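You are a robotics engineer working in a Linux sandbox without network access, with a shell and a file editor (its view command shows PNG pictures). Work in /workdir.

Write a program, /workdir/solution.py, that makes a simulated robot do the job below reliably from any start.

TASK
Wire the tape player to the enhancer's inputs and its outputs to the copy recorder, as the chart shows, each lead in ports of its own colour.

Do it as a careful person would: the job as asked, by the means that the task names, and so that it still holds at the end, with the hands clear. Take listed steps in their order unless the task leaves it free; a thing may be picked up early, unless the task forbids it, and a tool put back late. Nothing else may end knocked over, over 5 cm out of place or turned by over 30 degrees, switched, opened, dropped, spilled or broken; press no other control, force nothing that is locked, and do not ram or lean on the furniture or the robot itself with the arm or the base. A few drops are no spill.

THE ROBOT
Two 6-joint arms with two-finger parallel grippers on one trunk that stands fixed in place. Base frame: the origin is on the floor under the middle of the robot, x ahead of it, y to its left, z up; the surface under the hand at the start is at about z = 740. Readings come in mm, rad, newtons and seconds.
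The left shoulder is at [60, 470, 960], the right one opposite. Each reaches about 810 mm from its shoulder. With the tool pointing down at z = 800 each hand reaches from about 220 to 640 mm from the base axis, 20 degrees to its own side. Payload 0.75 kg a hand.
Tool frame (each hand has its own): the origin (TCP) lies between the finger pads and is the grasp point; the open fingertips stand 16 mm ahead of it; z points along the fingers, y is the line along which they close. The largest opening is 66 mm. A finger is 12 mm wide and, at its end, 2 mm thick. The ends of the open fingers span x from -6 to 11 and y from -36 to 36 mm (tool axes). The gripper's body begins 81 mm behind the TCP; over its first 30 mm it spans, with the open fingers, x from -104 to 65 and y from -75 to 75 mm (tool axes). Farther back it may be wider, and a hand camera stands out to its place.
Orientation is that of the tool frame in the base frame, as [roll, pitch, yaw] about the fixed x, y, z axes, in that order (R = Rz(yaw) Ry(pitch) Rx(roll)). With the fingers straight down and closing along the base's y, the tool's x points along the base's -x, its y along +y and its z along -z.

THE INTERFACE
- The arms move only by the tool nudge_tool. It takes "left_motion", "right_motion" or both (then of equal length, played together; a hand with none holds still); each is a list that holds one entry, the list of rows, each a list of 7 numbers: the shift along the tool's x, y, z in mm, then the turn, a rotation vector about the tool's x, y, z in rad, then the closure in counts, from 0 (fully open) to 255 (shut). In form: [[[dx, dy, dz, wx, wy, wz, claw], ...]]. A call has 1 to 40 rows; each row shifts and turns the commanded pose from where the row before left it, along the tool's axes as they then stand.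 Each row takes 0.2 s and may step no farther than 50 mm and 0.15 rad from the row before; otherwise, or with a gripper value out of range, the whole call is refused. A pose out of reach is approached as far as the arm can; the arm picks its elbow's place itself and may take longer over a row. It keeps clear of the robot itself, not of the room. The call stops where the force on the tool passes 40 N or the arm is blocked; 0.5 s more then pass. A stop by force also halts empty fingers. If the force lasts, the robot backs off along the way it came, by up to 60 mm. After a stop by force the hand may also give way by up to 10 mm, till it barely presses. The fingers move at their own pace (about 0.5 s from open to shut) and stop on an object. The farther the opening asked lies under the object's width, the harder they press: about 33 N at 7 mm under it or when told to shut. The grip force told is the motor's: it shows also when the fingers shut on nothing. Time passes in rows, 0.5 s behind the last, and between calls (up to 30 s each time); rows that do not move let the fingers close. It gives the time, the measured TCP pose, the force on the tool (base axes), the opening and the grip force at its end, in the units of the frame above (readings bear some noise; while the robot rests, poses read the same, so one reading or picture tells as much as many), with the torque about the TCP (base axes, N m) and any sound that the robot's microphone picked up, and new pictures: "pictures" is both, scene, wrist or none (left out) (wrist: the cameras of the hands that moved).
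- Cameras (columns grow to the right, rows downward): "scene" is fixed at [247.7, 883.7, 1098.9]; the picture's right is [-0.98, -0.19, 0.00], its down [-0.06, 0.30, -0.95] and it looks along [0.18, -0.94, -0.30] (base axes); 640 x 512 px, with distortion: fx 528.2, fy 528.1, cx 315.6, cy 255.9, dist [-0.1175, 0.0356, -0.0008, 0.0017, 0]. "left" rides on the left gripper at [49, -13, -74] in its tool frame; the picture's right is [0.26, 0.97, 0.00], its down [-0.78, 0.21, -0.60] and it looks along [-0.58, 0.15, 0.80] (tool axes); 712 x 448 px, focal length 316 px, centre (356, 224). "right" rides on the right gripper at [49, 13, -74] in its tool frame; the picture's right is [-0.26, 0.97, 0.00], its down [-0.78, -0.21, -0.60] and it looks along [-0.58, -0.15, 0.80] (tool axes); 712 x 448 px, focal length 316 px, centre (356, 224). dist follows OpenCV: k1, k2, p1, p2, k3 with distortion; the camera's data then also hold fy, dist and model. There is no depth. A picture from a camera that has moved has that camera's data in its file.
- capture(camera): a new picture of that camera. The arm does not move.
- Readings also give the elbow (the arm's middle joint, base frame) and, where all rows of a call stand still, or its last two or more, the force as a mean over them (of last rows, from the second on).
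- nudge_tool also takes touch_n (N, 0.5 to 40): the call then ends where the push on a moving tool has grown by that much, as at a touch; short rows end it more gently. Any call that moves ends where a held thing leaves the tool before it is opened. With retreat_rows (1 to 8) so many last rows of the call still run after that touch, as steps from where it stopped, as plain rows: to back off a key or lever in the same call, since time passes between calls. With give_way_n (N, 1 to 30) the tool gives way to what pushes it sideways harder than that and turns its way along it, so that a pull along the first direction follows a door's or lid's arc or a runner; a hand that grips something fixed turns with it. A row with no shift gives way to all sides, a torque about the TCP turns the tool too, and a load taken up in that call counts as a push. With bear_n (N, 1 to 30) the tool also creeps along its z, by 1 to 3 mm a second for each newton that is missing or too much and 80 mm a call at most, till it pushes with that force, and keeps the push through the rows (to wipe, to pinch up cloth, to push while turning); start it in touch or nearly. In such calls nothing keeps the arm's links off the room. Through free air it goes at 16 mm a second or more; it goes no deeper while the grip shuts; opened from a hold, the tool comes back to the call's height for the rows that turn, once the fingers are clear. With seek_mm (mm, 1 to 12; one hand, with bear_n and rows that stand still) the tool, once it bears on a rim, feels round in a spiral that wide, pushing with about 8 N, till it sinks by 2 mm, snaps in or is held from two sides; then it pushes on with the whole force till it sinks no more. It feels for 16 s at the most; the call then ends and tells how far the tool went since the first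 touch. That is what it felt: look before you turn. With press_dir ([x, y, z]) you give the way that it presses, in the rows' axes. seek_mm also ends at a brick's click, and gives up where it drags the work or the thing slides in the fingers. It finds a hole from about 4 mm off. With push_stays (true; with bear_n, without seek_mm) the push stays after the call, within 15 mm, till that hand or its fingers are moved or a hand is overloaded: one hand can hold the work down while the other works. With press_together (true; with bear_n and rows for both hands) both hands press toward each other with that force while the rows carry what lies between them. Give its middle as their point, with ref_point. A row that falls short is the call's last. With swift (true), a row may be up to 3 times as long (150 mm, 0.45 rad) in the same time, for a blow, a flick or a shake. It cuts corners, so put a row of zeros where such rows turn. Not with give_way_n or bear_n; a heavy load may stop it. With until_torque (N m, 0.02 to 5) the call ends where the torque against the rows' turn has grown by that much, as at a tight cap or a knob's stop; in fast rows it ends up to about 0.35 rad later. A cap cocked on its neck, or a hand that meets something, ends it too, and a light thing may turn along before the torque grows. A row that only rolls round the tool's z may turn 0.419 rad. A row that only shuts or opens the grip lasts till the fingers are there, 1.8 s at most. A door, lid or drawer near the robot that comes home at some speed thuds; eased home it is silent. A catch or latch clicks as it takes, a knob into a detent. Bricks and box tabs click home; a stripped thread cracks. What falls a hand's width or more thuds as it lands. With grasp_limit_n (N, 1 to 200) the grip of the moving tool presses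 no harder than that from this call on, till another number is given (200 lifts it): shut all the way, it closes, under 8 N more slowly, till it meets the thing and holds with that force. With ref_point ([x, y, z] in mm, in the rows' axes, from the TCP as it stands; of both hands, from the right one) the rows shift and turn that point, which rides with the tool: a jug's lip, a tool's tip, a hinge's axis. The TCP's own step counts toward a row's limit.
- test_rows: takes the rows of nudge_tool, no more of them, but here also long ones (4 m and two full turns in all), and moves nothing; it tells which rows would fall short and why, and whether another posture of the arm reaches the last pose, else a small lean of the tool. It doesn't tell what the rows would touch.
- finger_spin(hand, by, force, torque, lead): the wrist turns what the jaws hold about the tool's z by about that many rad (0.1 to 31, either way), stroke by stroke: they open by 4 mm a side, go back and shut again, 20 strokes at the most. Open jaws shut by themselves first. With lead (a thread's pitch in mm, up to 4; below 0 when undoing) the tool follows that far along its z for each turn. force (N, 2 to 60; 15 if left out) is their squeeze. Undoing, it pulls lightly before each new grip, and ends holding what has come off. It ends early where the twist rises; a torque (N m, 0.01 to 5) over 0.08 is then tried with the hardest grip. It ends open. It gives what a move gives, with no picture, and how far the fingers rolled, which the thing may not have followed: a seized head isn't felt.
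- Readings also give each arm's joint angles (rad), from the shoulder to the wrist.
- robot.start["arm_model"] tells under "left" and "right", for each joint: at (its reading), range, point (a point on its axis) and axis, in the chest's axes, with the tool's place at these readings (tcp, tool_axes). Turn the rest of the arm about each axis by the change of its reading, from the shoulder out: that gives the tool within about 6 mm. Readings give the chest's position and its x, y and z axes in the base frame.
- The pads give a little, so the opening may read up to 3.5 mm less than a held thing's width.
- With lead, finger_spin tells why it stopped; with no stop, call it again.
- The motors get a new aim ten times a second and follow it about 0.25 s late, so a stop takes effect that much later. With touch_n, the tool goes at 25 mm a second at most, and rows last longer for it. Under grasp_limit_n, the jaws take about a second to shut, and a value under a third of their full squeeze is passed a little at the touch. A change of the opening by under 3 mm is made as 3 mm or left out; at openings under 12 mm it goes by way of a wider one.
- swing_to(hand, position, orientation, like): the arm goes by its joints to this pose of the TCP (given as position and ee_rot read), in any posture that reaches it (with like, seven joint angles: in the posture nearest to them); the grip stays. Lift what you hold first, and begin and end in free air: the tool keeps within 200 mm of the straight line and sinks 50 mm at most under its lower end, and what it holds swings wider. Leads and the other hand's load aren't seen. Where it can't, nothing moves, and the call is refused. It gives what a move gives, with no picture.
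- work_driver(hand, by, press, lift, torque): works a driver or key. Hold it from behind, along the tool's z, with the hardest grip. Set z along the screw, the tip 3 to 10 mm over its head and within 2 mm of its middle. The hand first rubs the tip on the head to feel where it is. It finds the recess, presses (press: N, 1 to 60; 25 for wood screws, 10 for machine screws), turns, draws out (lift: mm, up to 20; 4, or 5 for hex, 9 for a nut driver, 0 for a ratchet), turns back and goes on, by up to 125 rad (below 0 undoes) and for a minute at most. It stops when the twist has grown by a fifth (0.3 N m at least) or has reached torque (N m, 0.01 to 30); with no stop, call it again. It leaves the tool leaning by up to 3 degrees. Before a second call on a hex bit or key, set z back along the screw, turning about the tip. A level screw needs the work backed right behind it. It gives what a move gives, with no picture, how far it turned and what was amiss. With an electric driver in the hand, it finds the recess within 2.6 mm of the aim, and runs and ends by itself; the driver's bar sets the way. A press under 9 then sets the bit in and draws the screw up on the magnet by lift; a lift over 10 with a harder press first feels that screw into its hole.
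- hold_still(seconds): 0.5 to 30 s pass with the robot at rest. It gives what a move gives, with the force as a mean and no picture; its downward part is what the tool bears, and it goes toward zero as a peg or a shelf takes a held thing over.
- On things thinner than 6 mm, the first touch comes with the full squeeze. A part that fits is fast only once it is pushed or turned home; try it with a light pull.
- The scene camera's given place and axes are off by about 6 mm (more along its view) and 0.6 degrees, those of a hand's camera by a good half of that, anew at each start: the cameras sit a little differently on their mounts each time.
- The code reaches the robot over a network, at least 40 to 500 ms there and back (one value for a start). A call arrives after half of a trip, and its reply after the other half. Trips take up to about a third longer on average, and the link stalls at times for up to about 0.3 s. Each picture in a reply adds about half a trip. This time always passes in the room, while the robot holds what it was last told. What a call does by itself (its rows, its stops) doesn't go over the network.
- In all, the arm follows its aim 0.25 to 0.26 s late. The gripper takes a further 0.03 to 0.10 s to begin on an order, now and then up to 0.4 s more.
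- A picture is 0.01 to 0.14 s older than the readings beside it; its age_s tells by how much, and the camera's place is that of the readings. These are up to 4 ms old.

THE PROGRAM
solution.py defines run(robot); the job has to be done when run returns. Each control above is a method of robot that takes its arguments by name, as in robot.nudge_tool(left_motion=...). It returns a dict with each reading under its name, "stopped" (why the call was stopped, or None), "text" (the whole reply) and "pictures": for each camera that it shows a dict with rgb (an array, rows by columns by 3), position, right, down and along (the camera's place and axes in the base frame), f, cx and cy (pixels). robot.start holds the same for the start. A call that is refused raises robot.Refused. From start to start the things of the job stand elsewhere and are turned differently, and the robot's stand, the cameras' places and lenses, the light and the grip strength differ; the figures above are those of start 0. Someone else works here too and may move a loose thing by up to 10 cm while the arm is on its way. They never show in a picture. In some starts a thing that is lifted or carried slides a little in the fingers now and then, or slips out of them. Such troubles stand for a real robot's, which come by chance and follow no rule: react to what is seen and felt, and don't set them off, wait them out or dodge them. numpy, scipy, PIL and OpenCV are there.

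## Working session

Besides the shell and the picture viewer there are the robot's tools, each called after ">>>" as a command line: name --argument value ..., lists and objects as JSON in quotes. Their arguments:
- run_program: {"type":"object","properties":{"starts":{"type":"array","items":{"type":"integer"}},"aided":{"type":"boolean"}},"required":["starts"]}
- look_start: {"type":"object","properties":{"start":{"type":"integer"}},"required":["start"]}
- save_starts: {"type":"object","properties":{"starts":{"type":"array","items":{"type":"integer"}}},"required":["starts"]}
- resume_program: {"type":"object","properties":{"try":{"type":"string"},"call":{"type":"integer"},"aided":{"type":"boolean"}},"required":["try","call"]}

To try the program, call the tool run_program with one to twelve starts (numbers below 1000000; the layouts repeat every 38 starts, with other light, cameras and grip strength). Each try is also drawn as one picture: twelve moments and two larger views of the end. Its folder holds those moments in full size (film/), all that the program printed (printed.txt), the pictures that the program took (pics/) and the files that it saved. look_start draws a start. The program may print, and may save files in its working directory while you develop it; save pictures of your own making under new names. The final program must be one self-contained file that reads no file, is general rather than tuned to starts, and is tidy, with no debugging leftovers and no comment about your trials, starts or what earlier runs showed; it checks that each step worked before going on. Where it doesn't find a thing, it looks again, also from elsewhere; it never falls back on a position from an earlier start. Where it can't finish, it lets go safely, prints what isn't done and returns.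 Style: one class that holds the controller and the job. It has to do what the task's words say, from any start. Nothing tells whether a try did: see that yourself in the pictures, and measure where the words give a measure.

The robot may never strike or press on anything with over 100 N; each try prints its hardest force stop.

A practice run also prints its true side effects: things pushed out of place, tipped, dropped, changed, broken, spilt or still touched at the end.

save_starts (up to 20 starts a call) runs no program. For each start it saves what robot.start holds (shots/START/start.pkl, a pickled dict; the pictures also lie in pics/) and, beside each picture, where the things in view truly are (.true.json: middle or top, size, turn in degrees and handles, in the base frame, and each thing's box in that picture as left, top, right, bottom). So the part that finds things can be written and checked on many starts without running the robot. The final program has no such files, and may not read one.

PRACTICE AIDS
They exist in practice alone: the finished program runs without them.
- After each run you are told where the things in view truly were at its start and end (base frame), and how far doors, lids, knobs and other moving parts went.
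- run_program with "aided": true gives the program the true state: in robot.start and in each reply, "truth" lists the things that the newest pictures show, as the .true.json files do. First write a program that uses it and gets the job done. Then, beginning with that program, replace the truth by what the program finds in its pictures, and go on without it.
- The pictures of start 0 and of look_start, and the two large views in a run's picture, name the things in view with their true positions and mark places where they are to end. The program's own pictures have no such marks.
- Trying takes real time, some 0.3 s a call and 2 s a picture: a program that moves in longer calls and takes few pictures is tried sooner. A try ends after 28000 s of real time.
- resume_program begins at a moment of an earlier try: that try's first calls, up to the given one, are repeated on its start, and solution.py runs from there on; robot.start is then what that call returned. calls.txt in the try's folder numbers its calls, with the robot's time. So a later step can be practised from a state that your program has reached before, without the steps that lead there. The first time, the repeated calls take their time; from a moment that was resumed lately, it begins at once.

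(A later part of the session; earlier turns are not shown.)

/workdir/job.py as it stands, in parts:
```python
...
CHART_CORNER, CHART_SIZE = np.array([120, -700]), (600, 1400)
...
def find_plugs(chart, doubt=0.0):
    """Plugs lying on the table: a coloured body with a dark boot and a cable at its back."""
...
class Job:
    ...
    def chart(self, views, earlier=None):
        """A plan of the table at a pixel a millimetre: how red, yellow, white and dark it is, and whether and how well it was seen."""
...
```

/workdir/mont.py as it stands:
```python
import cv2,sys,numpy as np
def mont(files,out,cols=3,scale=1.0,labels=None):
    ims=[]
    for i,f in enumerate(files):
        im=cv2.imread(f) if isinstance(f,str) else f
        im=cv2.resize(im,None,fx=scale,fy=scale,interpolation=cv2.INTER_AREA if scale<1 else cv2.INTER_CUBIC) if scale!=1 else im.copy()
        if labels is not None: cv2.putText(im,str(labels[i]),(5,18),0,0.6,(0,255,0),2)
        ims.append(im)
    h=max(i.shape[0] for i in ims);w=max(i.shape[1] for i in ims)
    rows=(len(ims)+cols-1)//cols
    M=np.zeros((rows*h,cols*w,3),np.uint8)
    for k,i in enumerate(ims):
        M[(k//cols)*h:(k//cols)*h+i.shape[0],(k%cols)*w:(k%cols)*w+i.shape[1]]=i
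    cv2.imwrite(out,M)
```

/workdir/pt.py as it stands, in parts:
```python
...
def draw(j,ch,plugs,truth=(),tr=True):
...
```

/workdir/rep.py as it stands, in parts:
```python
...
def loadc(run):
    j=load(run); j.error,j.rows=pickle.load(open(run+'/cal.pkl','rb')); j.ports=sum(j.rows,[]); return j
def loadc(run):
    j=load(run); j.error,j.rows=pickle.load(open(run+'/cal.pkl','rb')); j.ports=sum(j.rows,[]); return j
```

```bash
cd /workdir && sed -n 420,820p job.py
```

```text
            room = np.minimum(room, (np.linalg.norm(np.maximum(beyond, 0), axis=2) + np.minimum(beyond.max(2), 0)).min(1))
        return room

    def droop(self, hand, q):
        """How far each joint rests off its aim under gravity, and the half width of its friction band."""
        place, axes = forward(hand, q)
        reach = np.linalg.norm((place - 110 * axes[:, 2] - SHOULDER * [1, HANDS[hand], 1])[:2]) / 500
        return (np.radians([0, 1.4 * reach - 0.25, 0.55, 0, 0, 0]),
                np.radians([0.3, 0.07 + 0.75 * reach, 0.57, 0.23, 0.23, 0.39]))

    def aim_for(self, hand, q, direction=0):
        sag, friction = self.droop(hand, q)
        return q - self.error[hand][:6] - sag + friction * direction

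    def swing(self, hand, aim):
        """Sends the arm by its joints to an aim, from which later rows count."""
        place, axes = forward(hand, aim)
        try:
            self.state = self.order('swing_to', hand=hand, position=place.tolist(), like=np.insert(aim, 2, 0).tolist(),
                                    orientation=Rotation.from_matrix(axes).as_euler('xyz').tolist())
            self.aim[hand] = aim
        except self.robot.Refused:
            log('    ! refused swing')
            self.aim[hand] = self.reading(hand)

    def nudge(self, hand, rows):
        """Runs rows and tells whether they ran to their end."""
        self.state = self.order('nudge_tool', **{hand + '_motion': [rows]})
        if 'commanded pose is now the measured one' in self.state['text']:
            self.aim[hand] = self.reading(hand)
            return False
        if self.state['stopped']:
            self.swing(hand, self.aim_for(hand, self.joints(hand)))
            return False
        return True

    def play(self, hand, aims):
        """Runs the arm through joint aims, one a row."""
        aims = np.vstack([self.aim[hand], aims])
        while True:
            places, axes = forward(hand, aims)
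            back = axes[:-1].transpose(0, 2, 1)
            rows = np.c_[np.einsum('nij,nj->ni', back, np.diff(places, axis=0)),
                         Rotation.from_matrix(back @ axes[1:]).as_rotvec()]
            long = np.flatnonzero((np.linalg.norm(rows[:, :3], axis=1) > 48) | (np.linalg.norm(rows[:, 3:], axis=1) > 0.148))
            if not long.size:
                break
            aims = np.insert(aims, long + 1, (aims[long] + aims[long + 1]) / 2, axis=0)
        rows = [row + [self.claw[hand]] for row in rows.tolist()]
        for first in range(0, len(rows), 40):
            if not self.nudge(hand, rows[first:first + 40]):
                return False
        self.aim[hand] = aims[-1]
        return True

    def glide(self, hand, postures, pace=40):
        """Moves through postures in straight joint paths, starting and ending gently."""
        postures = [self.joints(hand)] + list(postures)
        aims = [self.aim[hand]] + [self.aim_for(hand, q, np.tanh((q - before) / 0.01))
                                   for before, q in zip(postures, postures[1:])]
        dense = np.vstack([np.linspace(a, b, 30) for a, b in zip(aims, aims[1:])])
        places, axes = forward(hand, dense)
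        cost = np.maximum(np.linalg.norm(np.diff(places, axis=0), axis=1) / pace,
                          Rotation.from_matrix(axes[:-1].transpose(0, 2, 1) @ axes[1:]).magnitude() / 0.14)
        cost = np.r_[0, np.cumsum(np.maximum(cost, np.abs(np.diff(dense, axis=0)).max(1) / 0.16) + 1e-9)]
        count = int(np.ceil(cost[-1] + 2))
        speed = np.minimum(1, np.minimum(np.arange(1, count + 1), np.arange(count, 0, -1)) / 3)
        marks = np.cumsum(speed) / speed.sum() * cost[-1]
        return self.play(hand, np.array([np.interp(marks, cost, joint) for joint in dense.T]).T)

    def travel(self, hand, goal, held=None, pace=40):
        """Goes to a posture on the lowest way that is clear of the obstacles and, if it can be, of the cables."""
        def spare(boxes, dense, most):
            room, places = self.clearance(hand, dense, opening, boxes, held), forward(hand, dense)[0]
            wanted = np.min([room[end] + 0.2 * np.linalg.norm(places - places[end], axis=1) for end in (0, -1)], 0)
            return min(0, 1 + (room - np.minimum(wanted, most)).min())

        if goal is None:
            return False
        if self.working not in (None, hand):
            self.park()
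        self.working = hand
        start, opening = self.joints(hand), self.state[hand + '_grip_width']
        best = None
        for rise, back, marks in product((0, 25, 50, 80, 120, 170), (0, 40), ((0.5,), (0.15, 0.5, 0.85), (0.0, 0.5, 1.0))):
            stops = [start + mark * (goal - start) for mark in marks]
            way = [start] + [self.shift_to(hand, q, forward(hand, q)[0] + [-back, 0, rise]) for q in stops] + [goal]
            dense = np.vstack([np.linspace(a, b, 8) for a, b in zip(way, way[1:])])
            rating = spare(self.obstacles(), dense, 20) + 0.15 * spare(self.loops(), dense, 0) - rise / 60
            if best is None or rating > best[0]:
                best = rating, way
            if best[0] >= -rise / 60:
                break
        return self.glide(hand, best[1][1:], pace)

    def shift_to(self, hand, q, place):
        """The posture near q, with the same wrist angles, that brings the tool as near to a place as it reaches."""
        q = q.copy()
        for _ in range(5):
            places = forward(hand, q + np.vstack([np.zeros(6), 1e-4 * np.eye(6)[:3]]))[0]
            slope = (places[1:] - places[0]).T / 1e-4
            q[:3] += np.linalg.solve(slope.T @ slope + 1500 * np.eye(3), slope.T @ (place - places[0]))
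            q[2] = max(q[2], 0.4)
        return q

    def look_at(self, hand, target, distance, heading, lean, above=0.42):
        """Takes a picture of a target from a given side, if the hand can get there."""
        axes = attitude(heading, lean)
        offset, turned = self.mount(hand)
        q = self.solve(hand, target - axes @ (offset + distance * turned @ unit(np.array([0, -above, 1]))), axes)
        if q is None or self.clearance(hand, q, 66, self.obstacles()) < 25 or self.clearance(hand, q, 66, self.loops()) < 0:
            return None
        self.claw[hand] = OPEN
        self.travel(hand, q)
        return self.look(hand)

    def look_down(self, hand, target, heading, distance=190):
        """Takes a picture of a place on the table from as straight above as the hand can."""
        for swerve in (0, -30, 30, -60, 60, -90, 90, -135, 135, 180):
            for farther, lean in ((0, 0), (0, 15), (50, 0), (50, -15), (50, 25), (100, 0)):
                view = self.look_at(hand, target, distance + farther, heading + swerve, lean, 0.36)
                if view:
                    return view
        return self.look(hand)

    def park(self):
        """Takes the hand that has been working out of the way."""
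        if self.working:
            self.travel(self.working, PARKED)
            self.working = None

    def survey_ports(self):
        """Finds the ports from afar, then looks at them from many sides to calibrate the arms."""
        for hand in HANDS:
            self.swing(hand, self.aim_for(hand, PARKED))
        for overviews in OVERVIEWS:
            for hand, side in HANDS.items():
                for across, distance, heading, lean in overviews:
                    ahead = np.median([s['place'][0] for s in self.sightings(self.views)] + [500])
                    self.look_at(hand, np.array([ahead, side * across, PORT_HEIGHT]), distance, side * heading, lean)
            if self.map_ports():
                break
        else:
            return False
        self.refine()
        for hand, (deck, enhancer) in (('right', self.rows[:1:-1]), ('left', self.rows[:2])):
            side = HANDS[hand]
            for distance, heading, lean in ((200, 30, 28), (190, -15, 25), (200, -55, 28)):
                self.look_at(hand, deck[1]['place'], distance, side * heading, lean)
            for distance, heading, lean in ((200, -25, 24), (230, -80, 20), (200, -170, -60), (190, -200, -55)):
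                self.look_at(hand, enhancer[1]['place'], distance, side * heading, lean, 0.33)
            self.refine()
            self.sweep(hand)
        self.refine()
        return True

    def on_table(self, hand, before, across):
        """A place on the table, so far before the enhancer's ports and so far toward a hand's side."""
        x, y, _ = row_frame(self.devices()[1])[0]
        return np.array([x - before, y + HANDS[hand] * across, TABLE])

    def sweep(self, hand):
        """Pictures of this hand's half of the table before the devices."""
        views = [self.look_at(hand, self.on_table(hand, before, across), 370, -90 * HANDS[hand], lean, 0.1)
                 for before, across, lean in ((150, 40, -5), (115, 220, -15), (185, 400, -20))]
        return [view for view in views if view]

    def sightings(self, views):
        """The discs in some pictures that lie at about the ports' height."""
        found = []
        for view in views:
            origin, axes = self.camera(view)
            for colour, middle, distance in view['discs']:
                ray = axes @ unit(np.r_[middle, 1])
                if abs(origin[2] + distance * ray[2] - PORT_HEIGHT) < 25 + 0.1 * distance:
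                    found.append(dict(view=view, colour=colour, middle=middle, distance=distance,
                                      origin=origin, ray=ray, place=origin + distance * ray))
        return found

    def cluster(self, sightings, radius):
        """Groups sightings of one colour that lie together into ports."""
        places = np.array([s['place'] for s in sightings]).reshape(-1, 3)
        colours = np.array([s['colour'] for s in sightings])
        near = (np.linalg.norm(places[:, None] - places, axis=2) < radius) & (colours[:, None] == colours)
        ports = []
        while near.size and near.sum(1).max() >= 2:
            members = np.flatnonzero(near[near.sum(1).argmax()])
            place = np.median(places[members], 0)
            ports.append(dict(colour=str(colours[members[0]]), place=place, axis=None, filled=False, tries=0, seen=[sightings[i] for i in members]))
            taken = (np.linalg.norm(places - place, axis=1) < 1.3 * radius) & (colours == colours[members[0]])
            taken[members] = True
            near[taken] = near[:, taken] = False
        return ports

    def adjust(self, ports, slack):
        """Fits the joints' offsets, the cameras' mounts and the ports' places to the sightings."""
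        seen = [s for port in ports for s in port['seen']]
        which = np.array([i for i, port in enumerate(ports) for _ in port['seen']])
        readings, hands, focal = (np.array([s['view'][key] for s in seen]) for key in ('reading', 'hand', 'focal'))
        middles, distances = (np.array([s[key] for s in seen]) for key in ('middle', 'distance'))
        normals = np.array([np.zeros(3) if ports[i]['axis'] is None else ports[i]['axis'] for i in which])
        first = np.array([port['place'] for port in ports])

        def misfit(x):
            places = x[24:].reshape(-1, 3)
            local, normal = np.zeros((2, len(seen), 3))
            for hand, error in zip(HANDS, x[:24].reshape(2, 12) * ERROR_SPREAD):
                own = hands == hand
                place, axes = forward(hand, readings[own] + error[:6])
                offset, turned = self.mount(hand, error)
                local[own] = np.einsum('nij,ni->nj', axes @ turned, places[which[own]] - place - axes @ offset)
                normal[own] = np.einsum('nij,ni->nj', axes @ turned, normals[own])
            oval = local * local[:, 2:] - DISC ** 2 / 4 * (np.sum(normal ** 2, 1)[:, None] * UP - normal * normal[:, 2:])
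            pixels = (oval[:, :2] / oval[:, 2:] - middles) * focal[:, None] / 0.8
            size = np.log(np.linalg.norm(local, axis=1) / distances) / 0.05
            return np.r_[np.c_[pixels, size].ravel(), x[:24], (places[:, 2] - PORT_HEIGHT) / 0.5, (places - first).ravel() / 100]

        x = np.r_[np.ravel([self.error[hand] / ERROR_SPREAD for hand in HANDS]), first.ravel()]
        for scale in slack:
            r = misfit(x)
            slope = np.array([misfit(x + 1e-4 * e) - r for e in np.eye(len(x))]).T / 1e-4
            weight = np.ones(len(r))
            weight[:3 * len(seen)] = np.repeat(1 / (1 + (r[:3 * len(seen)].reshape(-1, 3) ** 2).sum(1) / scale ** 2), 3)
            x -= np.linalg.solve(slope.T @ (slope * weight[:, None]), slope.T @ (weight * r))
        for hand, error in zip(HANDS, x[:24].reshape(2, 12) * ERROR_SPREAD):
            self.error[hand] = error
        for port, place in zip(ports, x[24:].reshape(-1, 3)):
            port['place'] = place
        self.fit = misfit(x)[:3 * len(seen)].reshape(-1, 3)

    def map_ports(self):
        """Finds the four rows of ports, from left to right, in the pictures taken so far."""
        self.error = {hand: np.zeros(12) for hand in HANDS}
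        sightings = self.sightings(self.views)
        own = {hand: self.cluster([s for s in sightings if s['view']['hand'] == hand], 42) for hand in HANDS}
        if not all(own.values()):
            return False
        self.adjust(own['left'] + own['right'], (30, 20, 10, 5, 3, 3))
        swings = np.radians(np.arange(-6, 6.1, 0.25))
        turned = {}
        for hand, side in HANDS.items():
            pivot = SHOULDER * [1, side, 1]
            turned[hand] = pivot + np.array([p['place'] - pivot for p in own[hand]]) @ turn(2, side * swings)
        alike = np.array([[a['colour'] == b['colour'] for b in own['right']] for a in own['left']])
        apart = np.linalg.norm(turned['left'][:, None, :, None] - turned['right'][None, :, None], axis=-1)
        votes = (alike * np.exp(-(apart / 20) ** 2)).sum((2, 3)) - 60 * np.add.outer(swings ** 2, swings ** 2)
        for hand, best in zip(HANDS, np.unravel_index(votes.argmax(), votes.shape)):
            self.error[hand][0] += swings[best]
        for radius in (35, 22):
            ports = self.cluster(self.sightings(self.views), radius)
            self.adjust(ports, (10, 5, 3, 3))
        ports = [port for i, port in enumerate(ports)
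                 if all(np.linalg.norm(port['place'] - better['place']) > DISC for better in ports[:i])]
        ports.sort(key=lambda port: -port['place'][1])
        rows = []
        for middle in ports:
            gaps = [np.linalg.norm(port['place'] - middle['place']) for port in ports]
            row = [port for port, gap in zip(ports, gaps) if gap < 1.15 * PITCH]
            if sorted(port['colour'] for port in row) == sorted(COLOURS) and row[1] is middle:
                rows.append(row)
        if len(rows) != 4:
            return False
        self.rows, self.ports = rows, sum(rows, [])
        self.orient_ports()
        return True

    def orient_ports(self):
        for number, row in enumerate(self.rows):
            for port in row:
                port['hand'] = 'left' if number < 2 else 'right'
                port['axis'] = -UP if number in (1, 2) else unit(np.cross(row[0]['place'] - row[2]['place'], UP))

    def refine(self):
        sightings = self.sightings(self.views)
        for port in self.ports:
            port['seen'] = [s for s in sightings if s['colour'] == port['colour']
                            and np.linalg.norm(np.cross(port['place'] - s['origin'], s['ray'])) < 15
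                            and np.linalg.norm(port['place'] - s['place']) < 10 + 0.1 * s['distance']]
        self.adjust(self.ports, (8, 4, 2.5, 2.5))
        self.orient_ports()

    def chart(self, views, earlier=None):
        """A plan of the table at a pixel a millimetre: how red, yellow, white and dark it is, and whether and how well it was seen."""
        grid = np.dstack([np.indices(CHART_SIZE).transpose(1, 2, 0) + CHART_CORNER, np.full(CHART_SIZE, LYING)])
        chart = np.zeros(CHART_SIZE + (6,), np.float32) if earlier is None else earlier.copy()
        corners = np.array([(x, y, z) for x in (-1, 1) for y in (-1, 1) for z in (-1, 1)])
        for view in views:
            origin, axes = self.camera(view)
            offset, turned = self.mount(view['hand'])
            free = np.ones(view['rgb'].shape[:2], np.float32)
            free[[0, -1]] = free[:, [0, -1]] = 0
            for side in (-1, 1):
                local = (finger_corners(side, view['opening']).reshape(-1, 3) - offset) @ turned
                outline = cv2.convexHull(np.int32(local[:, :2] / np.maximum(local[:, 2:], 5) * view['focal'] + view['centre']))
                cv2.fillConvexPoly(free, outline, 0)
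            local = (grid - origin) @ axes
            pixels = local[..., :2] / np.maximum(local[..., 2:], 1) * view['focal'] + view['centre']
            seen = np.uint8(sample(cv2.erode(free, np.ones((7, 7), np.uint8)), pixels) > 0.99)
            for middle, box_axes, half in self.obstacles():
                points = middle + corners * half @ box_axes.T
                stretch = (origin[2] - LYING) / np.maximum(origin[2] - np.maximum(points[:, 2:], LYING), 10)
                shadow = (origin + stretch * (points - origin))[:, :2] - CHART_CORNER
                cv2.fillConvexPoly(seen, cv2.convexHull(np.int32(shadow[:, ::-1])), 0)
            if seen.sum() < 2000:
                continue
            image = cv2.GaussianBlur(view['rgb'].astype(np.float32), (0, 0), 0.6) + 3
            distance = np.linalg.norm(local, axis=2)
            sharpness = seen * (origin[2] - LYING) / distance ** 2
            logs = np.log(sample(image, pixels))
            r, g, b = np.moveaxis(logs - np.median(logs[sharpness > 0.35 * sharpness.max()], 0), 2, 0)
            tints = np.dstack([ramp(r - g, 0.25, 0.6) * ramp(r, -0.5, -0.1),
                               ramp(g - b, 0.3, 0.8) * ramp(g - r, -0.3, -0.1) * ramp(g, -0.1, 0.25),
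                               ramp(b, 0.45, 0.85) * ramp(g - r, 0.02, 0.14)]).astype(np.float32) * seen[..., None]
            tints = cv2.morphologyEx(tints, cv2.MORPH_TOPHAT, np.ones((23, 23), np.uint8))
            sharpness *= ramp(cv2.distanceTransform(seen, cv2.DIST_L2, 3), 0, 25)
            better = sharpness > chart[..., 5]
            chart[better] = np.dstack([tints, ramp(-r, 0.1, 0.7), seen, sharpness])[better]
        return chart

    def settle(self, hand, goal, before, tolerance, point, axis):
        """Comes to a posture again and again from one side, correcting the aim till a point of the tool is in line."""
        way = np.where(goal > before, 1, -1)
        back = -way * np.maximum(np.abs(goal - before), BACKLASH)
        lead = self.aim_for(hand, goal, way) - goal
        for trial in range(9):
            q = goal if trial else (goal + before) / 2
            if not self.play(hand, q + lead + np.outer([1, 1, 0.55, 0.2, 0], back)):
                return False
            places, axes = forward(hand, [q, self.joints(hand)])
            miss = np.subtract(*(places + axes @ point))
            log('   settle', miss)
            if trial and np.linalg.norm(np.cross(miss, axis)) < tolerance * (1 + trial / 8) and abs(miss @ axis) < 2.5:
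                return True
            lead += (q - self.joints(hand)) * (0.5 if trial else 0.9)
        return True

    def set_claw(self, hand, claw):
        self.claw[hand] = claw
        self.nudge(hand, [[0] * 6 + [claw]] * 2)
        return self.state[hand + '_grip_width']

    def grasp_pose(self, plug, lean, roll):
        """The pose in which the fingertips touch the table on both sides of a plug, and how it then sits in them."""
        axes = attitude(np.degrees(plug['heading']), lean, roll)
        tips = np.vstack([finger_corners(side, 22)[0] for side in (-1, 1)])
        depth = (plug['place'][2] - TABLE + (tips @ axes[2]).min() - 3 * axes[2, 0]) / axes[2, 2]
        held = dict(colour=plug['colour'], middle=np.array([3, 0, depth]), axis=np.r_[direction(plug['heading']), 0] @ axes)
        return plug['place'] - axes @ held['middle'], axes, held

    def seat_pose(self, held, port, swivel, gap):
        """The pose that holds a plug in line with a port, its tip a gap before it."""
        def frame(axis, side):
            normal = unit(np.cross(axis, side))
            return np.array([axis, np.cross(normal, axis), normal]).T

        side = spin(np.radians(swivel) * port['axis']) @ [0, -1 if port['axis'][2] else 1, 0]
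        axes = frame(port['axis'], side) @ frame(held['axis'], [0, 1, 0]).T
        return port['place'] - (gap + TIP) * port['axis'] - axes @ held['middle'], axes

    def ease(self, hand, poses, opening, margin=2):
        """Rates poses by the room about the hand and the bend of the joints; None if one cannot be taken."""
        postures = [self.solve(hand, *pose) for pose in poses]
        if any(q is None for q in postures):
            return None
        postures = np.array(postures)
        room = self.clearance(hand, postures, opening, self.obstacles()).min()
        if room < margin:
            return None
        return min(room, 10) / 4 + 5 * min(postures[:, 4].min(), 0.7) + 4 * min(postures[:, 2].min(), 0.8), postures[0]

    def plan_seating(self, hand, held, port, start):
        """The best swivel of the hand about a port's axis, with its rating."""
        plans = []
        for swivel in range(-70, 71, 10) if port['axis'][2] else range(-30, 31, 10):
            rated = self.ease(hand, [self.seat_pose(held, port, swivel, gap) for gap in (-13, 30)], 20)
            if rated:
                plans.append((rated[0] - abs(swivel) / 25 - 0.3 * np.abs(rated[1] - start).max(), swivel))
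        return max(plans, default=None)

    def grasps(self, hand, thing, leans, rolls):
        """The ways in which a hand can take a plug or a piece of cable from the table."""
        for lean, roll in product(leans, rolls):
            place, axes, held = self.grasp_pose(thing, lean, roll)
            rated = self.ease(hand, [(place + rise * UP, axes) for rise in (-1, 62)], 29, 7 if thing['behind'] else 2)
            if rated:
                yield dict(rating=rated[0] - abs(roll) / 4, hand=hand, thing=thing, lean=lean, roll=roll,
                           posture=rated[1], held=held, direct=False)

    def worker(self, port):
        """The hand that is to fill a port: that of its side, unless the other can do it much more easily."""
        plug = dict(colour=port['colour'], place=np.array([0, 0, LYING]), heading=0)
        ratings = {hand: 1.5 * (hand == port['hand']) + max(
            (self.plan_seating(hand, self.grasp_pose(plug, lean, 0)[2], port, PARKED) or (-2,))[0] for lean in (32, 42))
            for hand in HANDS}
        return max(ratings, key=ratings.get)

    def plan_direct(self, hand, plug, port):
        """The best grasp for taking a plug straight to a port."""
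        plans = []
        for grasp in self.grasps(hand, plug, (32, 37, 42) if port['axis'][2] else (22, 28, 34, 40), (0, -7, 7)):
            seating = self.plan_seating(hand, grasp['held'], port, grasp['posture'])
```

```bash
cd /workdir && sed -n 820,1202p job.py; cat harness.py exp.py; cat sm.sh p.sh vw.py
```

```text
            seating = self.plan_seating(hand, grasp['held'], port, grasp['posture'])
            if seating:
                plans.append(dict(grasp, rating=grasp['rating'] + seating[0] - abs(grasp['lean'] - 36) / 30, direct=True))
        return best_of(plans)

    def inspect(self, hand, held):
        """Measures in a picture how the plug sits in the fingers; None if it is not there."""
        view = self.look(hand)
        offset, turned = self.mount(hand)
        across = np.cross(held['axis'], [0, 1, 0])
        middle, axis, contrast = fit_plug(
            view, held['colour'], (held['middle'] - offset) @ turned, held['axis'] @ turned,
            np.array([3 * held['axis'], 2 * across, [0, 1.5, 0]]) @ turned, np.array([0.14 * across, [0, 0.03, 0]]) @ turned)
        log('  inspect', len(self.views), offset + turned @ middle, np.degrees(np.arcsin(turned @ axis))[1:], round(float(contrast), 2), self.state[hand + '_grip_width'])
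        if contrast < 0.48 or self.state[hand + '_grip_width'] < 7:
            return None
        squared = np.array([1, 0.25, 1])
        return dict(held, middle=(offset + turned @ middle) * squared, axis=unit(turned @ axis * squared))

    def find_hole(self, view, port):
        """Where a close picture shows the hole of a port; None if it is hidden."""
        origin, axes = self.camera(view)
        steps = np.arange(-7, 7.1, 0.2)
        places = port['place'] + np.stack(np.meshgrid(steps, steps), -1).reshape(-1, 2) @ basis(port['axis'])[:, :2].T
        ring = direction(np.linspace(0, 2 * np.pi, 12, endpoint=False)) @ basis(port['axis'])[:, :2].T
        local = (places[:, None] + np.vstack([0.9 * ring, 3.2 * ring]) - origin) @ axes
        red = sample(cv2.GaussianBlur(view['rgb'][..., 0].astype(np.float32), (0, 0), 0.8),
                     local[..., :2] / local[..., 2:] * view['focal'] + view['centre'])
        depth = (red[:, 12:].min(1) - red[:, :12].max(1)) / (red[:, 12:].mean(1) + 10)
        if depth.max() < 0.25:
            return None
        return places[depth > 0.8 * depth.max()].mean(0)

    def find_plug(self, hand, plug):
        """Finds a plug again in a picture from close by; None if it is not there."""
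        chart = self.chart([self.look_down(hand, plug['place'], np.degrees(plug['heading']))])
        near = [other for other in find_plugs(chart, 0.15) if other['colour'] == plug['colour']
                and np.linalg.norm(other['place'] - plug['place']) < 15 and np.cos(other['heading'] - plug['heading']) > 0.8]
        log(' near', len(self.views), [(p['place'] - plug['place'], round(np.degrees(p['heading'] - plug['heading'])), round(float(p['score']), 2), round(float(crowding(chart, p)), 3)) for p in near])
        return near[0] if near else None

    def find_cable(self, hand, piece):
        """Finds a piece of cable again from two sides; None unless both pictures show it lying on the table."""
        steps, offsets = np.arange(-12, 13), []
        for swerve in (-60, 60):
            chart = self.chart([self.look_down(hand, piece['place'], np.degrees(piece['heading']) + swerve)])
            tint = around(chart, piece, patch(range(-6, 7, 2), steps))[:, COLOURS.index(piece['colour'])]
            ridge = np.convolve(tint.reshape(-1, len(steps)).mean(0), np.ones(3) / 3, 'same') - np.abs(steps) / 100
            log(' near cable', len(self.views), steps[ridge.argmax()], ridge.max())
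            offsets.append(steps[ridge.argmax()])
            if ridge.max() < 0.45 or np.ptp(offsets) > 4:
                return None
        return dict(piece, place=piece['place'] + np.mean(offsets) * np.r_[direction(piece['heading'] + np.pi / 2), 0])

    def pick(self, hand, thing, lean, roll):
        """Takes a plug or a piece of cable from the table, and tells how it should sit in the fingers."""
        thing = (self.find_cable if thing['behind'] else self.find_plug)(hand, thing)
        if thing is None:
            return None
        place, axes, held = self.grasp_pose(thing, lean, roll)
        low, over, high, top = postures = [self.solve(hand, place + rise * UP, axes) for rise in (-3, 18, 38, 60)]
        if any(q is None for q in postures):
            return None
        self.claw[hand] = AJAR
        if not (self.travel(hand, top) and self.settle(hand, over, high, 1.2, held['middle'], UP)):
            return None
        sink = (low - over) / 21
        self.play(hand, self.aim[hand] + np.outer([0.4, 0.7, 0.9, 1], sink * (forward(hand, self.joints(hand))[0][2] - place[2] + 3)))
        miss = forward(hand, self.joints(hand))[0] - place
        before = self.state[hand + '_contact_force']
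        self.play(hand, [self.aim[hand] - sink * np.clip(miss[2] + 3, 0, 7)])
        log('  down', miss, before, forward(hand, self.joints(hand))[0] - place, self.state[hand + '_contact_force'])
        width = self.set_claw(hand, SHUT)
        log('  shut', forward(hand, self.joints(hand))[0] - place, self.state[hand + '_contact_force'], 'width', width)
        if not (0.7 < width < 6 if thing['behind'] else 8.5 < width < 14):
            self.set_claw(hand, AJAR)
        self.source = over, top
        self.glide(hand, [top], 20)
        return held if self.claw[hand] == SHUT else None

    def hoist(self, hand, held):
        """Lifts the plug high over its own cable, so that leads lying across that slide off."""
        place, axes = forward(hand, self.joints(hand))
        self.travel(hand, self.shift_to(hand, self.joints(hand), place + 110 * UP - 50 * axes @ held['axis']), held, 20)

    def push(self, hand, held, port, swivel):
        """Brings the pin to the hole and pushes along its axis, harder step by step; tells whether it snapped in."""
        def posture(depth):
            return self.solve(hand, *self.seat_pose(held, port, swivel, -depth))

        def reached():
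            place, axes = forward(hand, self.joints(hand))
            return (place + axes @ tip - port['place']) @ basis(port['axis'])

        tip = held['middle'] + TIP * held['axis']
        away, near, home = (posture(depth) for depth in (-24, -4, 14))
        if away is None or near is None or home is None or not self.settle(hand, near, away, 0.7, tip, port['axis']):
            return False
        start, step = self.aim[hand], (home - near) / 18
        places, axes = forward(hand, near + np.vstack([np.zeros(6), 1e-5 * np.eye(6)]))
        tips = places + axes @ tip
        newton = (tips[1:] - tips[0]) @ port['axis'] / 1e-5 / STIFFNESS
        self.play(hand, start + np.outer([2, 4, 6, 8], step))
        depth, snapped, trail = 4, False, [reached()]
        for force in (2, 4, 7, 10, 13, 16, 19, 22, 25):
            depth = np.clip(reached()[2] + 2, depth, 13)
            going = self.play(hand, np.linspace(self.aim[hand], start + (depth + 4) * step + force * newton, 4)[1:])
            snapped = 'snap' in str(self.state.get('heard'))
            trail.append(round(reached()[2], 1))
            if snapped or not going or force >= 7 and reached()[2] < 0.3 * force + 1:
                break
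        log('  push', trail, reached(), force, self.state[hand + '_contact_force'], extra(self.state))
        self.play(hand, np.linspace(self.aim[hand], start + (min(reached()[2], 14) + 4) * step, 4)[1:])
        if not snapped:
            self.play(hand, np.linspace(self.aim[hand], start + away - near, 5)[1:])
        return snapped

    def insert(self, hand, held, port):
        """Carries the plug to its port, pushes it home and lets go."""
        self.hoist(hand, held)
        held = self.inspect(hand, held)
        for miss in np.r_[np.zeros((2, 2)), 1.7 * direction(np.radians([90, 270, 0, 180]))]:
            plan = held and self.plan_seating(hand, held, port, self.joints(hand))
            log(' seating', plan)
            if not plan:
                return False
            self.travel(hand, self.solve(hand, *self.seat_pose(held, port, plan[1], 20)), held, 25)
            held = self.inspect(hand, held)
            if held is None:
                return False
            hole = self.find_hole(self.views[-1], port)
            log('  hole', None if hole is None else (hole - port['place']) @ basis(port['axis']))
            place = (port['place'] if hole is None else hole) + basis(port['axis'])[:, :2] @ miss
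            if self.push(hand, held, dict(port, place=place), plan[1]):
                port['filled'] = True
                self.set_claw(hand, AJAR)
                place, axes = forward(hand, self.joints(hand))
                self.glide(hand, [self.shift_to(hand, self.joints(hand), place - back * axes[:, 2] + rise * UP)
                                  for back, rise in ((35, 0), (70, 15))], 20)
                return True
        return False

    def hemmed_in(self, places):
        """How deep places lie in the strips before the devices, where cables will come to hang."""
        depths = []
        player, enhancer, recorder = self.devices()
        for row, width, depth in ((player, 110, 100), (player, 150, 45), (enhancer, 180, 105), (recorder, 150, 45), (recorder, 110, 100)):
            middle, axes = row_frame(row)
            local = (places[..., :2] - middle[:2]) @ axes[:2, :2]
            depths.append(np.minimum(local[..., 0] + depth, width - np.abs(local[..., 1])))
        return np.max(depths, 0)

    def spots(self, chart, plug, port):
        """Places and headings for laying a plug down within its cable's reach, the barest and nearest first."""
        side = HANDS[port['hand']]
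        deck = self.rows[0 if side > 0 else 3][1]['place']
        tints = chart[..., :3].max(2)
        cv2.circle(tints, np.int32(plug['place'][:2] - CHART_CORNER)[::-1].tolist(), 20, 0, -1)
        bare = cv2.distanceTransform(np.uint8((tints < 0.3) & (chart[..., 4] > 0)), cv2.DIST_L2, 3)
        places = np.stack(np.meshgrid(np.arange(max(255, deck[0] - 235), deck[0] - 60, 15),
                                      deck[1] + side * np.arange(-320, 171, 15)), -1).reshape(-1, 2)
        costs = (np.linalg.norm(places - plug['place'][:2], axis=1) / 60 - np.minimum(on_chart(bare, places), 35) / 8
                 + np.maximum(self.hemmed_in(places) + 25, 0) / 8)
        for other in self.ports:
            if other['filled'] and (other['hand'], other['colour']) == (port['hand'], port['colour']):
                costs += np.maximum(np.linalg.norm(places - other['place'][:2], axis=1) - 0.85 * CABLE, 0)
        natural = np.radians(90 * side * (-1 if port['axis'][2] else 1))
        choices = sorted((cost + abs(swerve) - np.cos(natural + swerve - plug['heading']), *place, natural + swerve)
                         for swerve in np.radians(range(-90, 91, 30)) for cost, place in zip(costs, places))
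        return [dict(colour=plug['colour'], place=np.array([x, y, LYING]), heading=heading, behind=0)
                for cost, x, y, heading in choices if cost < choices[0][0] + 9]

    def release(self, hand, low, high, held=None):
        """Lowers what the hand holds onto the table, lets go and rises."""
        self.travel(hand, high, held, 25)
        self.glide(hand, [low], 12)
        self.set_claw(hand, AJAR)
        self.glide(hand, [high], 20)

    def put_down(self, step, held, chart):
        """Lays a plug down on the first of the spots from which it can be taken straight to its port."""
        hand, thing, plug, port = (step[key] for key in ('hand', 'thing', 'plug', 'port'))
        worker, options = self.worker(port), []
        for spot in self.spots(chart, plug, port):
            swerve = spot['heading'] - plug['heading']
            place, axes, _ = self.grasp_pose(dict(thing, place=spot['place'] + turn(2, swerve) @ (thing['place'] - plug['place']),
                                                  heading=thing['heading'] + swerve), step['lean'], 0)
            poses = [(place + rise * UP, axes) for rise in (5, 50)]
            if self.ease(hand, poses, 29):
                easy = any(grasp['rating'] > 8 for grasp in self.grasps(worker, spot, (37,), (0,)))
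                plan = self.plan_direct(worker, spot, port) if easy else None
                options.append(dict(rating=plan['rating'] - abs(plan['roll']) if plan else 0, spot=spot, poses=poses))
                if options[-1]['rating'] > 15 or sum(option['rating'] > 0 for option in options) > 30:
                    break
        if not options:
            return self.release(hand, *self.source, held)
        best = next(option for option in options if option['rating'] > best_of(options)['rating'] - 0.5)
        log(' spot', best['rating'], best['spot']['place'], round(np.degrees(best['spot']['heading'])), len(options))
        self.laid.append(best['spot']['place'])
        return self.release(hand, *(self.solve(hand, *pose) for pose in best['poses']), held)

    def relocate(self, device, views):
        """Moves the ports of a device that has been shifted to where the pictures show their discs."""
        discs = self.cluster([dict(s, place=s['origin'] + s['ray'] * (PORT_HEIGHT - s['origin'][2]) / s['ray'][2])
                              for s in self.sightings(views)], 4)
        others = [port for port in self.ports if not any(port is own for own in device)]
        pairs = [(port['place'], disc['place']) for port, disc in product(device, discs)
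                 if port['colour'] == disc['colour'] and np.linalg.norm(port['place'] - disc['place']) < 130
                 and all(np.linalg.norm(other['place'] - disc['place']) > 30 for other in others)]
        if not pairs:
            return
        old, new = np.moveaxis(pairs, 1, 0)
        alike = np.linalg.norm((new - old)[:, None] - (new - old), axis=2) < 18
        chosen = alike[np.argmax(alike.sum(1) - np.linalg.norm(new - old, axis=1) / 200)]
        old, new = old[chosen], new[chosen]
        log('  relocate', new - old)
        if np.abs(new - old).max() > 3:
            arms = old - old.mean(0), new - new.mean(0)
            angle = np.arctan2(np.cross(*arms)[:, 2].sum(), np.sum(arms[0] * arms[1]) + 1)
            for port in device:
                port['place'] = new.mean(0) + turn(2, angle) @ (port['place'] - old.mean(0))
            self.orient_ports()

    def shows_hole(self, view, port):
        hole = self.find_hole(view, port)
        return hole is not None and np.linalg.norm(hole - port['place']) < 3

    def check_row(self, row, thorough):
        """Looks whether a row of ports is still in its place, and whether any that was filled shows its hole."""
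        hand, views = row[0]['hand'], []
        for heading in (-15, 25, -55):
            tries = (self.look_at(hand, row[1]['place'], distance, HANDS[hand] * heading, 25, 0.5) for distance in (220, 270, 320))
            views += islice(filter(None, tries), 1)
            if not thorough and any(self.shows_hole(view, port) for view, port in product(views, row)):
                break
        else:
            self.relocate(next(device for device in self.devices() if any(port is row[0] for port in device)), views)
        log('  check', len(self.views), len(views), [(int(port['filled']), int(any(self.shows_hole(view, port) for view in views))) for port in row])
        for port in row:
            port['filled'] = port['filled'] and not any(self.shows_hole(view, port) for view in views)

    def misses(self, thing):
        """How often nothing could be taken from where a plug or a piece of cable seems to lie."""
        return sum(np.linalg.norm((thing['place'] - place)[:2]) < 8 for place in self.missed)

    def loose_plugs(self, hand, chart, doubt):
        """The plugs lying before the devices, each with the course of its cable and how far that lies to this hand's side."""
        ahead, divide, _ = self.on_table(hand, 0, 0)
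        plugs = [plug for plug in find_plugs(chart, doubt) if plug['place'][0] < ahead + 40]
        for plug in plugs:
            cable = plug['cable'] = trace(chart, plug)
            onward = unit(cable[-1] - plug['place'][:2])
            middle = cable[36] if len(cable) > 36 else cable[-1] + 3.5 * (36 - len(cable)) * onward
            plug['side'] = HANDS[hand] * (middle[1] - divide)
            plug['outer'] = HANDS[hand] * (plug['place'][1] - middle[1]) > 0
        plugs = [plug for plug in plugs if len(plug['cable']) > 3]
        log('plugs', len(self.views), ' '.join('%s(%d,%d,%d;%d,%d;%.2f)' % (p['colour'][0], *p['place'][:2], np.degrees(p['heading']), len(p['cable']), p['side'], crowding(chart, p)) for p in plugs))
        return plugs

    def allot(self, hand, plugs):
        """Pairs the open ports on this hand's side with the plugs of the leads that belong there."""
        pairs = []
        for colour in COLOURS:
            ports = [port for port in self.ports if port['colour'] == colour and not port['filled']]
            alone = all(port['hand'] == hand for port in ports) and not self.unchecked
            ports = sorted((port for port in ports if port['hand'] == hand), key=lambda port: abs(port['axis'][2]))
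            own = sorted((plug for plug in plugs if plug['colour'] == colour and (alone or plug['side'] > -20)),
                         key=lambda plug: (self.misses(plug), -plug['side']))[:len(ports)]
            own.sort(key=lambda plug: -HANDS[hand] * plug['place'][1])
            pairs += zip(own, ports[1:] if len(own) == 1 < len(ports) and not own[0]['outer'] else ports)
        return pairs

    def find_leads(self, hand):
        """A chart of this hand's side and its loose plugs with their ports; looks closer as long as some are missing."""
        wanted = sum(not port['filled'] for port in self.ports if port['hand'] == hand)
        chart = self.chart(self.sweep(hand))
        pairs = self.allot(hand, self.loose_plugs(hand, chart, 0))
        places = [self.on_table(hand, *place) for place in product((95, 235), (-110, 40, 190, 340, 490))]
        square = patch(range(-60, 61, 10), range(-90, 91, 10))
        while places and sum(not self.misses(plug) for plug, _ in pairs) < wanted:
            places.sort(key=lambda place: -np.sqrt(on_chart(chart, place[:2] + square)[:, 5]).mean())
            chart = self.chart([self.look_down(hand, places.pop(), -90 * HANDS[hand], 250)], chart)
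            pairs = self.allot(hand, self.loose_plugs(hand, chart, 0.15 if len(places) < 4 else 0.05))
        return chart, pairs

    def plan_shift(self, chart, plug, port):
        """The best way for either hand to take a plug, or else its cable, just to lay it elsewhere."""
        things, cable = [plug], plug['cable']
        for step in range(3, min(len(cable) - 2, 26), 2):
            toward = cable[step - 2] - cable[step + 2]
            if self.hemmed_in(cable[step]) < 60:
                things.append(dict(colour=plug['colour'], place=np.r_[cable[step], TABLE + 2], behind=23 + 5 * step,
                                   heading=np.arctan2(toward[1], toward[0])))
        plans = []
        for hand, thing in product(HANDS, things):
            cost = 60 * crowding(chart, thing) + 5 * self.misses(thing) + 1.5 * (hand != port['hand'])
            if thing['behind']:
                cost, upright, leans, rolls = cost + 4 + thing['behind'] / 40, 0, (0, -15, 15), (0, -10, 10)
            else:
                upright, leans, rolls = 15, range(-20, 41, 10), range(-28, 29, 7)
            plans += [dict(grasp, rating=grasp['rating'] - cost - abs(grasp['lean'] - upright) / 30)
                      for grasp in self.grasps(hand, thing, leans, rolls)]
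        return best_of(plans)

    def next_step(self, chart, pairs, due):
        """The best thing to do next: clear a plug from before the devices, seat one, or lay one so that it can be seated."""
        steps = []
        hemmed = [plug for plug, _ in pairs if self.hemmed_in(plug['place']) > 0
                  and all(np.linalg.norm(plug['place'] - place) > 30 for place in self.laid)]
        for plug, port in pairs:
            urgent, ready = any(plug is other for other in hemmed), any(port is other for other in due)
            plan, crowded = None, crowding(chart, plug)
            if ready and not (urgent and len(hemmed) > 1) and (crowded < 0.03 or port['tries'] > 1) and self.misses(plug) < 2:
                plan = self.plan_direct(self.worker(port), plug, port)
            if plan and plan['rating'] > 10:
                plan['rating'] -= 60 * crowded
            else:
                plan = self.plan_shift(chart, plug, port) if urgent or ready else None
            if plan:
                steps.append(dict(plan, rating=plan['rating'] + 30 * urgent - 12 * port['tries'], plug=plug, port=port))
        return best_of(steps)

    def take_step(self, step, chart):
        """Picks a plug up, and seats it or lays it down again."""
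        hand, port = step['hand'], step['port']
        log('plan', hand, port['colour'], 'enh' if port['axis'][2] else 'deck', step['plug']['place'], 'behind', step['thing']['behind'], step['lean'], step['roll'], 'direct' if step['direct'] else 'shift')
        held = self.pick(hand, step['thing'], step['lean'], step['roll'])
        port['tries'] += 1 if step['direct'] else 0.4
        if held is None:
            self.missed.append(step['thing']['place'])
        elif not (step['direct'] and self.insert(hand, held, port)) and self.state[hand + '_grip_width'] > 0.7:
            self.put_down(step, held, chart)

    def wire(self, hand):
        """Fills the deck's ports on this hand's side and then the enhancer's, from the outside in."""
        def waiting(row):
            return [port for port in row if not port['filled'] and port['tries'] < 8]

        deck, enhancer = self.rows[:2] if hand == 'left' else (self.rows[3], self.rows[2][::-1])
        for _ in range(24):
            if hand in self.unchecked or not waiting(deck + enhancer):
                self.unchecked.discard(hand)
                self.check_row(deck, True)
                self.check_row(enhancer, True)
            else:
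                self.check_row(deck if waiting(deck) else enhancer, False)
            if not waiting(deck + enhancer):
                return
            chart, pairs = self.find_leads(hand)
            step = self.next_step(chart, pairs, waiting(deck) or waiting(enhancer)[:1]) or self.next_step(chart, pairs, waiting(enhancer))
            if step is None:
                log('no plan')
                return
            self.take_step(step, chart)

    def run(self):
        """Does the job, clears the hands and tells what is not done."""
        try:
            if self.survey_ports():
                log('surveyed', len(self.views), self.ports[1]['place'], self.ports[5]['place'], self.ports[10]['place'], np.abs(self.fit[:, :2]).mean())
                for hand in 2 * list(HANDS):
                    if hand in self.unchecked or not all(port['filled'] for port in self.ports if port['hand'] == hand):
                        self.wire(hand)
        except self.robot.Refused as refusal:
            print('The robot refused an order:', refusal)
        if self.working and self.claw[self.working] == SHUT:
            self.release(self.working, *self.source)
        self.park()
        log('filled', [int(port['filled']) for port in self.ports])
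        if not self.ports:
            print('Not done: the ports were not found, and no lead is plugged in.')
        for name, row in zip(ROWS, self.rows):
            for port in row:
                if not port['filled']:
                    print(f"Not done: the {port['colour']} port of {name} is empty.")


def log(*a):
    print(*a)


def extra(r):
    return [l for l in r['text'].split('\n') if not l.startswith(('t:', 'left', 'right', 'chest', 'stops'))]


class Spy:
    def __init__(s, robot):
        s.rb = robot; s.start = robot.start; s.Refused = robot.Refused; s.log = []; s.job = None
    def __getattr__(s, name):
        def call(**kw):
            r = getattr(s.rb, name)(**kw)
            s.log.append(dict(name=name, kw=kw, r=r))
            return r
        return call
    def save(s):
        import pickle
        pickle.dump((s.start, s.log), open('log.pkl', 'wb'))


def restore(robot, run):
    import pickle, sys
    sys.stdout = open('out.txt', 'w', buffering=1)
    np.set_printoptions(precision=1, suppress=True, linewidth=200, legacy='1.25')
    s, L = pickle.load(open('/workdir/runs/' + run + '/log.pkl', 'rb'))
    spy = Spy(robot); now = spy.start; spy.start = s
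    j = Job(spy)
    j.error, j.rows = pickle.load(open('/workdir/runs/' + run + '/cal.pkl', 'rb')); j.ports = sum(j.rows, [])
    for l in L[:53]:
        r = l['r']
        if 'left_joint angles' in r: j.state = r
        for h, p in r['pictures'].items(): j.keep(h, p)
    j.state = robot.hold_still(seconds=0.5)
    for h in HANDS:
        w = j.state[h + '_grip_width']; j.claw[h] = 0 if w > 50 else AJAR if w > 20 else SHUT
        j.swing(h, j.aim_for(h, j.joints(h)))
    return j, spy

def run(robot):
    import sys,pickle,copy
    sys.stdout=open('out.txt','w',buffering=1)
    np.set_printoptions(precision=1,suppress=True,linewidth=200,legacy='1.25')
    spy=Spy(robot); j=Job(spy)
    global log
    log=lambda *a: print(len(spy.log),*a)
    try:
        j.run()
    except Exception:
        import traceback; traceback.print_exc(file=sys.stdout)
    finally:
        spy.save()
        pickle.dump((j.error,[[{k:v for k,v in p.items() if k!='seen'} for p in r] for r in j.rows]),open('cal.pkl','wb'))
#!/bin/bash
for d in runs/$1_*; do f=$d/out.txt; echo "$(basename $d) $(grep filled $f | cut -d' ' -f3- | tr -d ' ,') direct $(grep -c 'direct$' $f) shift $(grep -c 'behind 0 .*shift$' $f) cable $(grep ' plan ' $f | grep -vc 'behind 0') pushes $(grep -c ' push ' $f) snaps $(grep -c 'heard: snap' $f) noplan $(grep -c 'no plan' $f) $(grep -c Traceback $f) $(grep ' ! ' $f | cut -c1-70 | tr -s ' ' | tr '\n' ' ')"; done
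#!/bin/bash
# run from to pattern
grep -v "settle" runs/$1/out.txt | awk -v a=$2 -v b=$3 '$1>=a && $1<=b' | grep -E "${4:-.}" | sed -E 's/array//g; s/ 746\.5//g; s/ +/ /g; s/(\.[0-9]{2})[0-9]+/\1/g' | cut -c1-${5:-170}
import sys,glob,cv2,numpy as np
from mont import mont
run=sys.argv[1]; F=sorted(glob.glob(f'runs/{run}/pics/*.png'),key=lambda f:int(f.split('/')[-1].split('_')[0]))
import pickle
s,L=pickle.load(open(f'runs/{run}/log.pkl','rb'))
V=[s['pictures'][h]['rgb'] for h in ('left','right')]+[p['rgb'] for l in L for h,p in l['r']['pictures'].items() if h!='scene']
ids=[int(a) for a in sys.argv[2].split(',')]
mont([(255*(V[i-1][...,::-1]/255.)**.7).astype('uint8') for i in ids],'v/a.png',int(sys.argv[3]) if len(sys.argv)>3 else 3,float(sys.argv[4]) if len(sys.argv)>4 else 0.85,ids)
```

```bash
cd /workdir && ls; ls runs | tail -14; ls runs/026_49; cat pt.py rep.py | head -80
```

```text
__pycache__
calib.py
cov.py
cov2.py
dev.py
drag.py
e1.py
e_pinch.py
e_shake.py
exp.py
f0.txt
f4.txt
fake.py
fit.py
harness.py
hole.py
idk.py
ih.py
ih2.py
ins.py
job.py
kin.py
mont.py
o.sh
old
p.sh
pics
ports.py
ps.py
ps2.py
ps3.py
ps4.py
pt.py
rect.py
rep.py
runs
shots
show.py
sm.sh
solution.py
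start0
t.py
t2.py
v
vis.py
vw.py
024_start54
025_start40
026_start49
026_start52
026_start53
026_start55
026_start56
026_start57
026_start58
026_start59
026_start60
026_start77
026_start78
026_start88
from rep import *
import time
def draw(j,ch,plugs,truth=(),tr=True):
    im=ch[...,0:1]*[0,0,255]+ch[...,1:2]*[0,220,255]+ch[...,2:3]*[255,255,255]+ch[...,4:5]*50*(1-ch[...,3:4])+(1-ch[...,4:5])*[60,0,0]
    im=np.clip(im,0,255).astype('uint8').copy()
    P=lambda p:tuple(np.int32(np.round((np.array(p)[:2]-CHART_CORNER)[::-1])).tolist())
    for p in plugs:
        cv2.arrowedLine(im,P(p['place']),P(p['place'][:2]+35*direction(p['heading'])),(0,255,0),1)
        if tr:
            t=trace(ch,p)
            for a in t[::2]: cv2.circle(im,P(a),1,(255,120,0),-1)
            cv2.circle(im,P(t[-1]),5,(255,0,255),1)
    return im[::-1,::-1]
def cmp(plugs,truth):
    T=[t for t in truth if 'plug' in t['name']]; out=[]
    for p in plugs:
        c=p['place'][:2]+2*direction(p['heading'])
        d=[np.linalg.norm(c-t['centre'][:2]) if t['name'].startswith(p['colour']) else 999 for t in T]
        t=T[int(np.argmin(d))]; out.append(f"{p['colour'][0]} {p['shape']:.2f}/{p['tail']:.2f} "+(f"{min(d):.1f} {(np.degrees(p['heading'])-t['yaw']+90)%180-90:.0f}" if min(d)<15 else str(c.round())))
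    return ' | '.join(out)
if __name__=='__main__':
    ims=[]
    for run in sorted(glob.glob('runs/014*')):
        j=loadc(run); V=[v for h in HANDS for v in [v for v in j.views if v['hand']==h][-3:]]
        t=time.time(); ch=j.chart(V); t1=time.time(); plugs=find_plugs(ch); print(run,len(plugs),round(t1-t,1),round(time.time()-t1,1),cmp(plugs,j.truth))
        ims.append(draw(j,ch,plugs)[130:,100:-100])
    mont(ims,'v/a.png',1)
import pickle,glob,sys,importlib
from job import *
from mont import mont
np.set_printoptions(precision=2,suppress=True,linewidth=200)
def load(run,upto=None):
    s,L=pickle.load(open(run+'/log.pkl','rb'))
    class Rb: start=s
    j=Job(Rb); truth={}
    def tr(r):
        for t in r.get('truth',[]): truth[(t['name'],*np.round(np.array(t['centre'])/1))]=t
    tr(s)
    for i,l in enumerate(L[:upto]):
        r=l['r']; tr(r)
        if 'left_joint angles' in r: j.state=r
        for h,p in r['pictures'].items():
            if h!='scene': v=j.keep(h,p); v['truth']=r.get('truth',[]); v['call']=i
    j.truth=list(truth.values()); j.L=L
    return j
def gam(rgb,g=0.7): return (255*(np.clip(rgb[...,::-1],0,255)/255.)**g).astype('uint8')
def loadc(run):
    j=load(run); j.error,j.rows=pickle.load(open(run+'/cal.pkl','rb')); j.ports=sum(j.rows,[]); return j
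def loadc(run):
    j=load(run); j.error,j.rows=pickle.load(open(run+'/cal.pkl','rb')); j.ports=sum(j.rows,[]); return jls: cannot access 'runs/026_49': No such file or directory
```

```bash
cd /workdir && ls runs/026_start49 && cat > c1.py <<'E'
from pt import *
ims=[]
for n in sys.argv[1:]:
    j=loadc('runs/'+n)
    for p in j.ports: p['filled']=False
    # the survey's sweeps
    idx=[i for i,v in enumerate(j.views[:36])]
    ch=j.chart(j.views[2:32])
    pl=find_plugs(ch)
    im=draw(j,ch,pl).copy()
    for p in j.ports:
        q=np.int32(p['place'][:2]-CHART_CORNER); cv2.circle(im,(1399-int(q[1]),599-int(q[0])),8,{'red':(0,0,255),'yellow':(0,220,255),'white':(255,255,255)}[p['colour']],1)
    ims.append(im[100:,100:-100])
mont(ims,'v/a.png',1)
E
python3 c1.py 026_start49 026_start52 026_start60
```

```text
cal.pkl
calls.txt
film
film.png
log.pkl
out.txt
pics
printed.txt
solution.py
```

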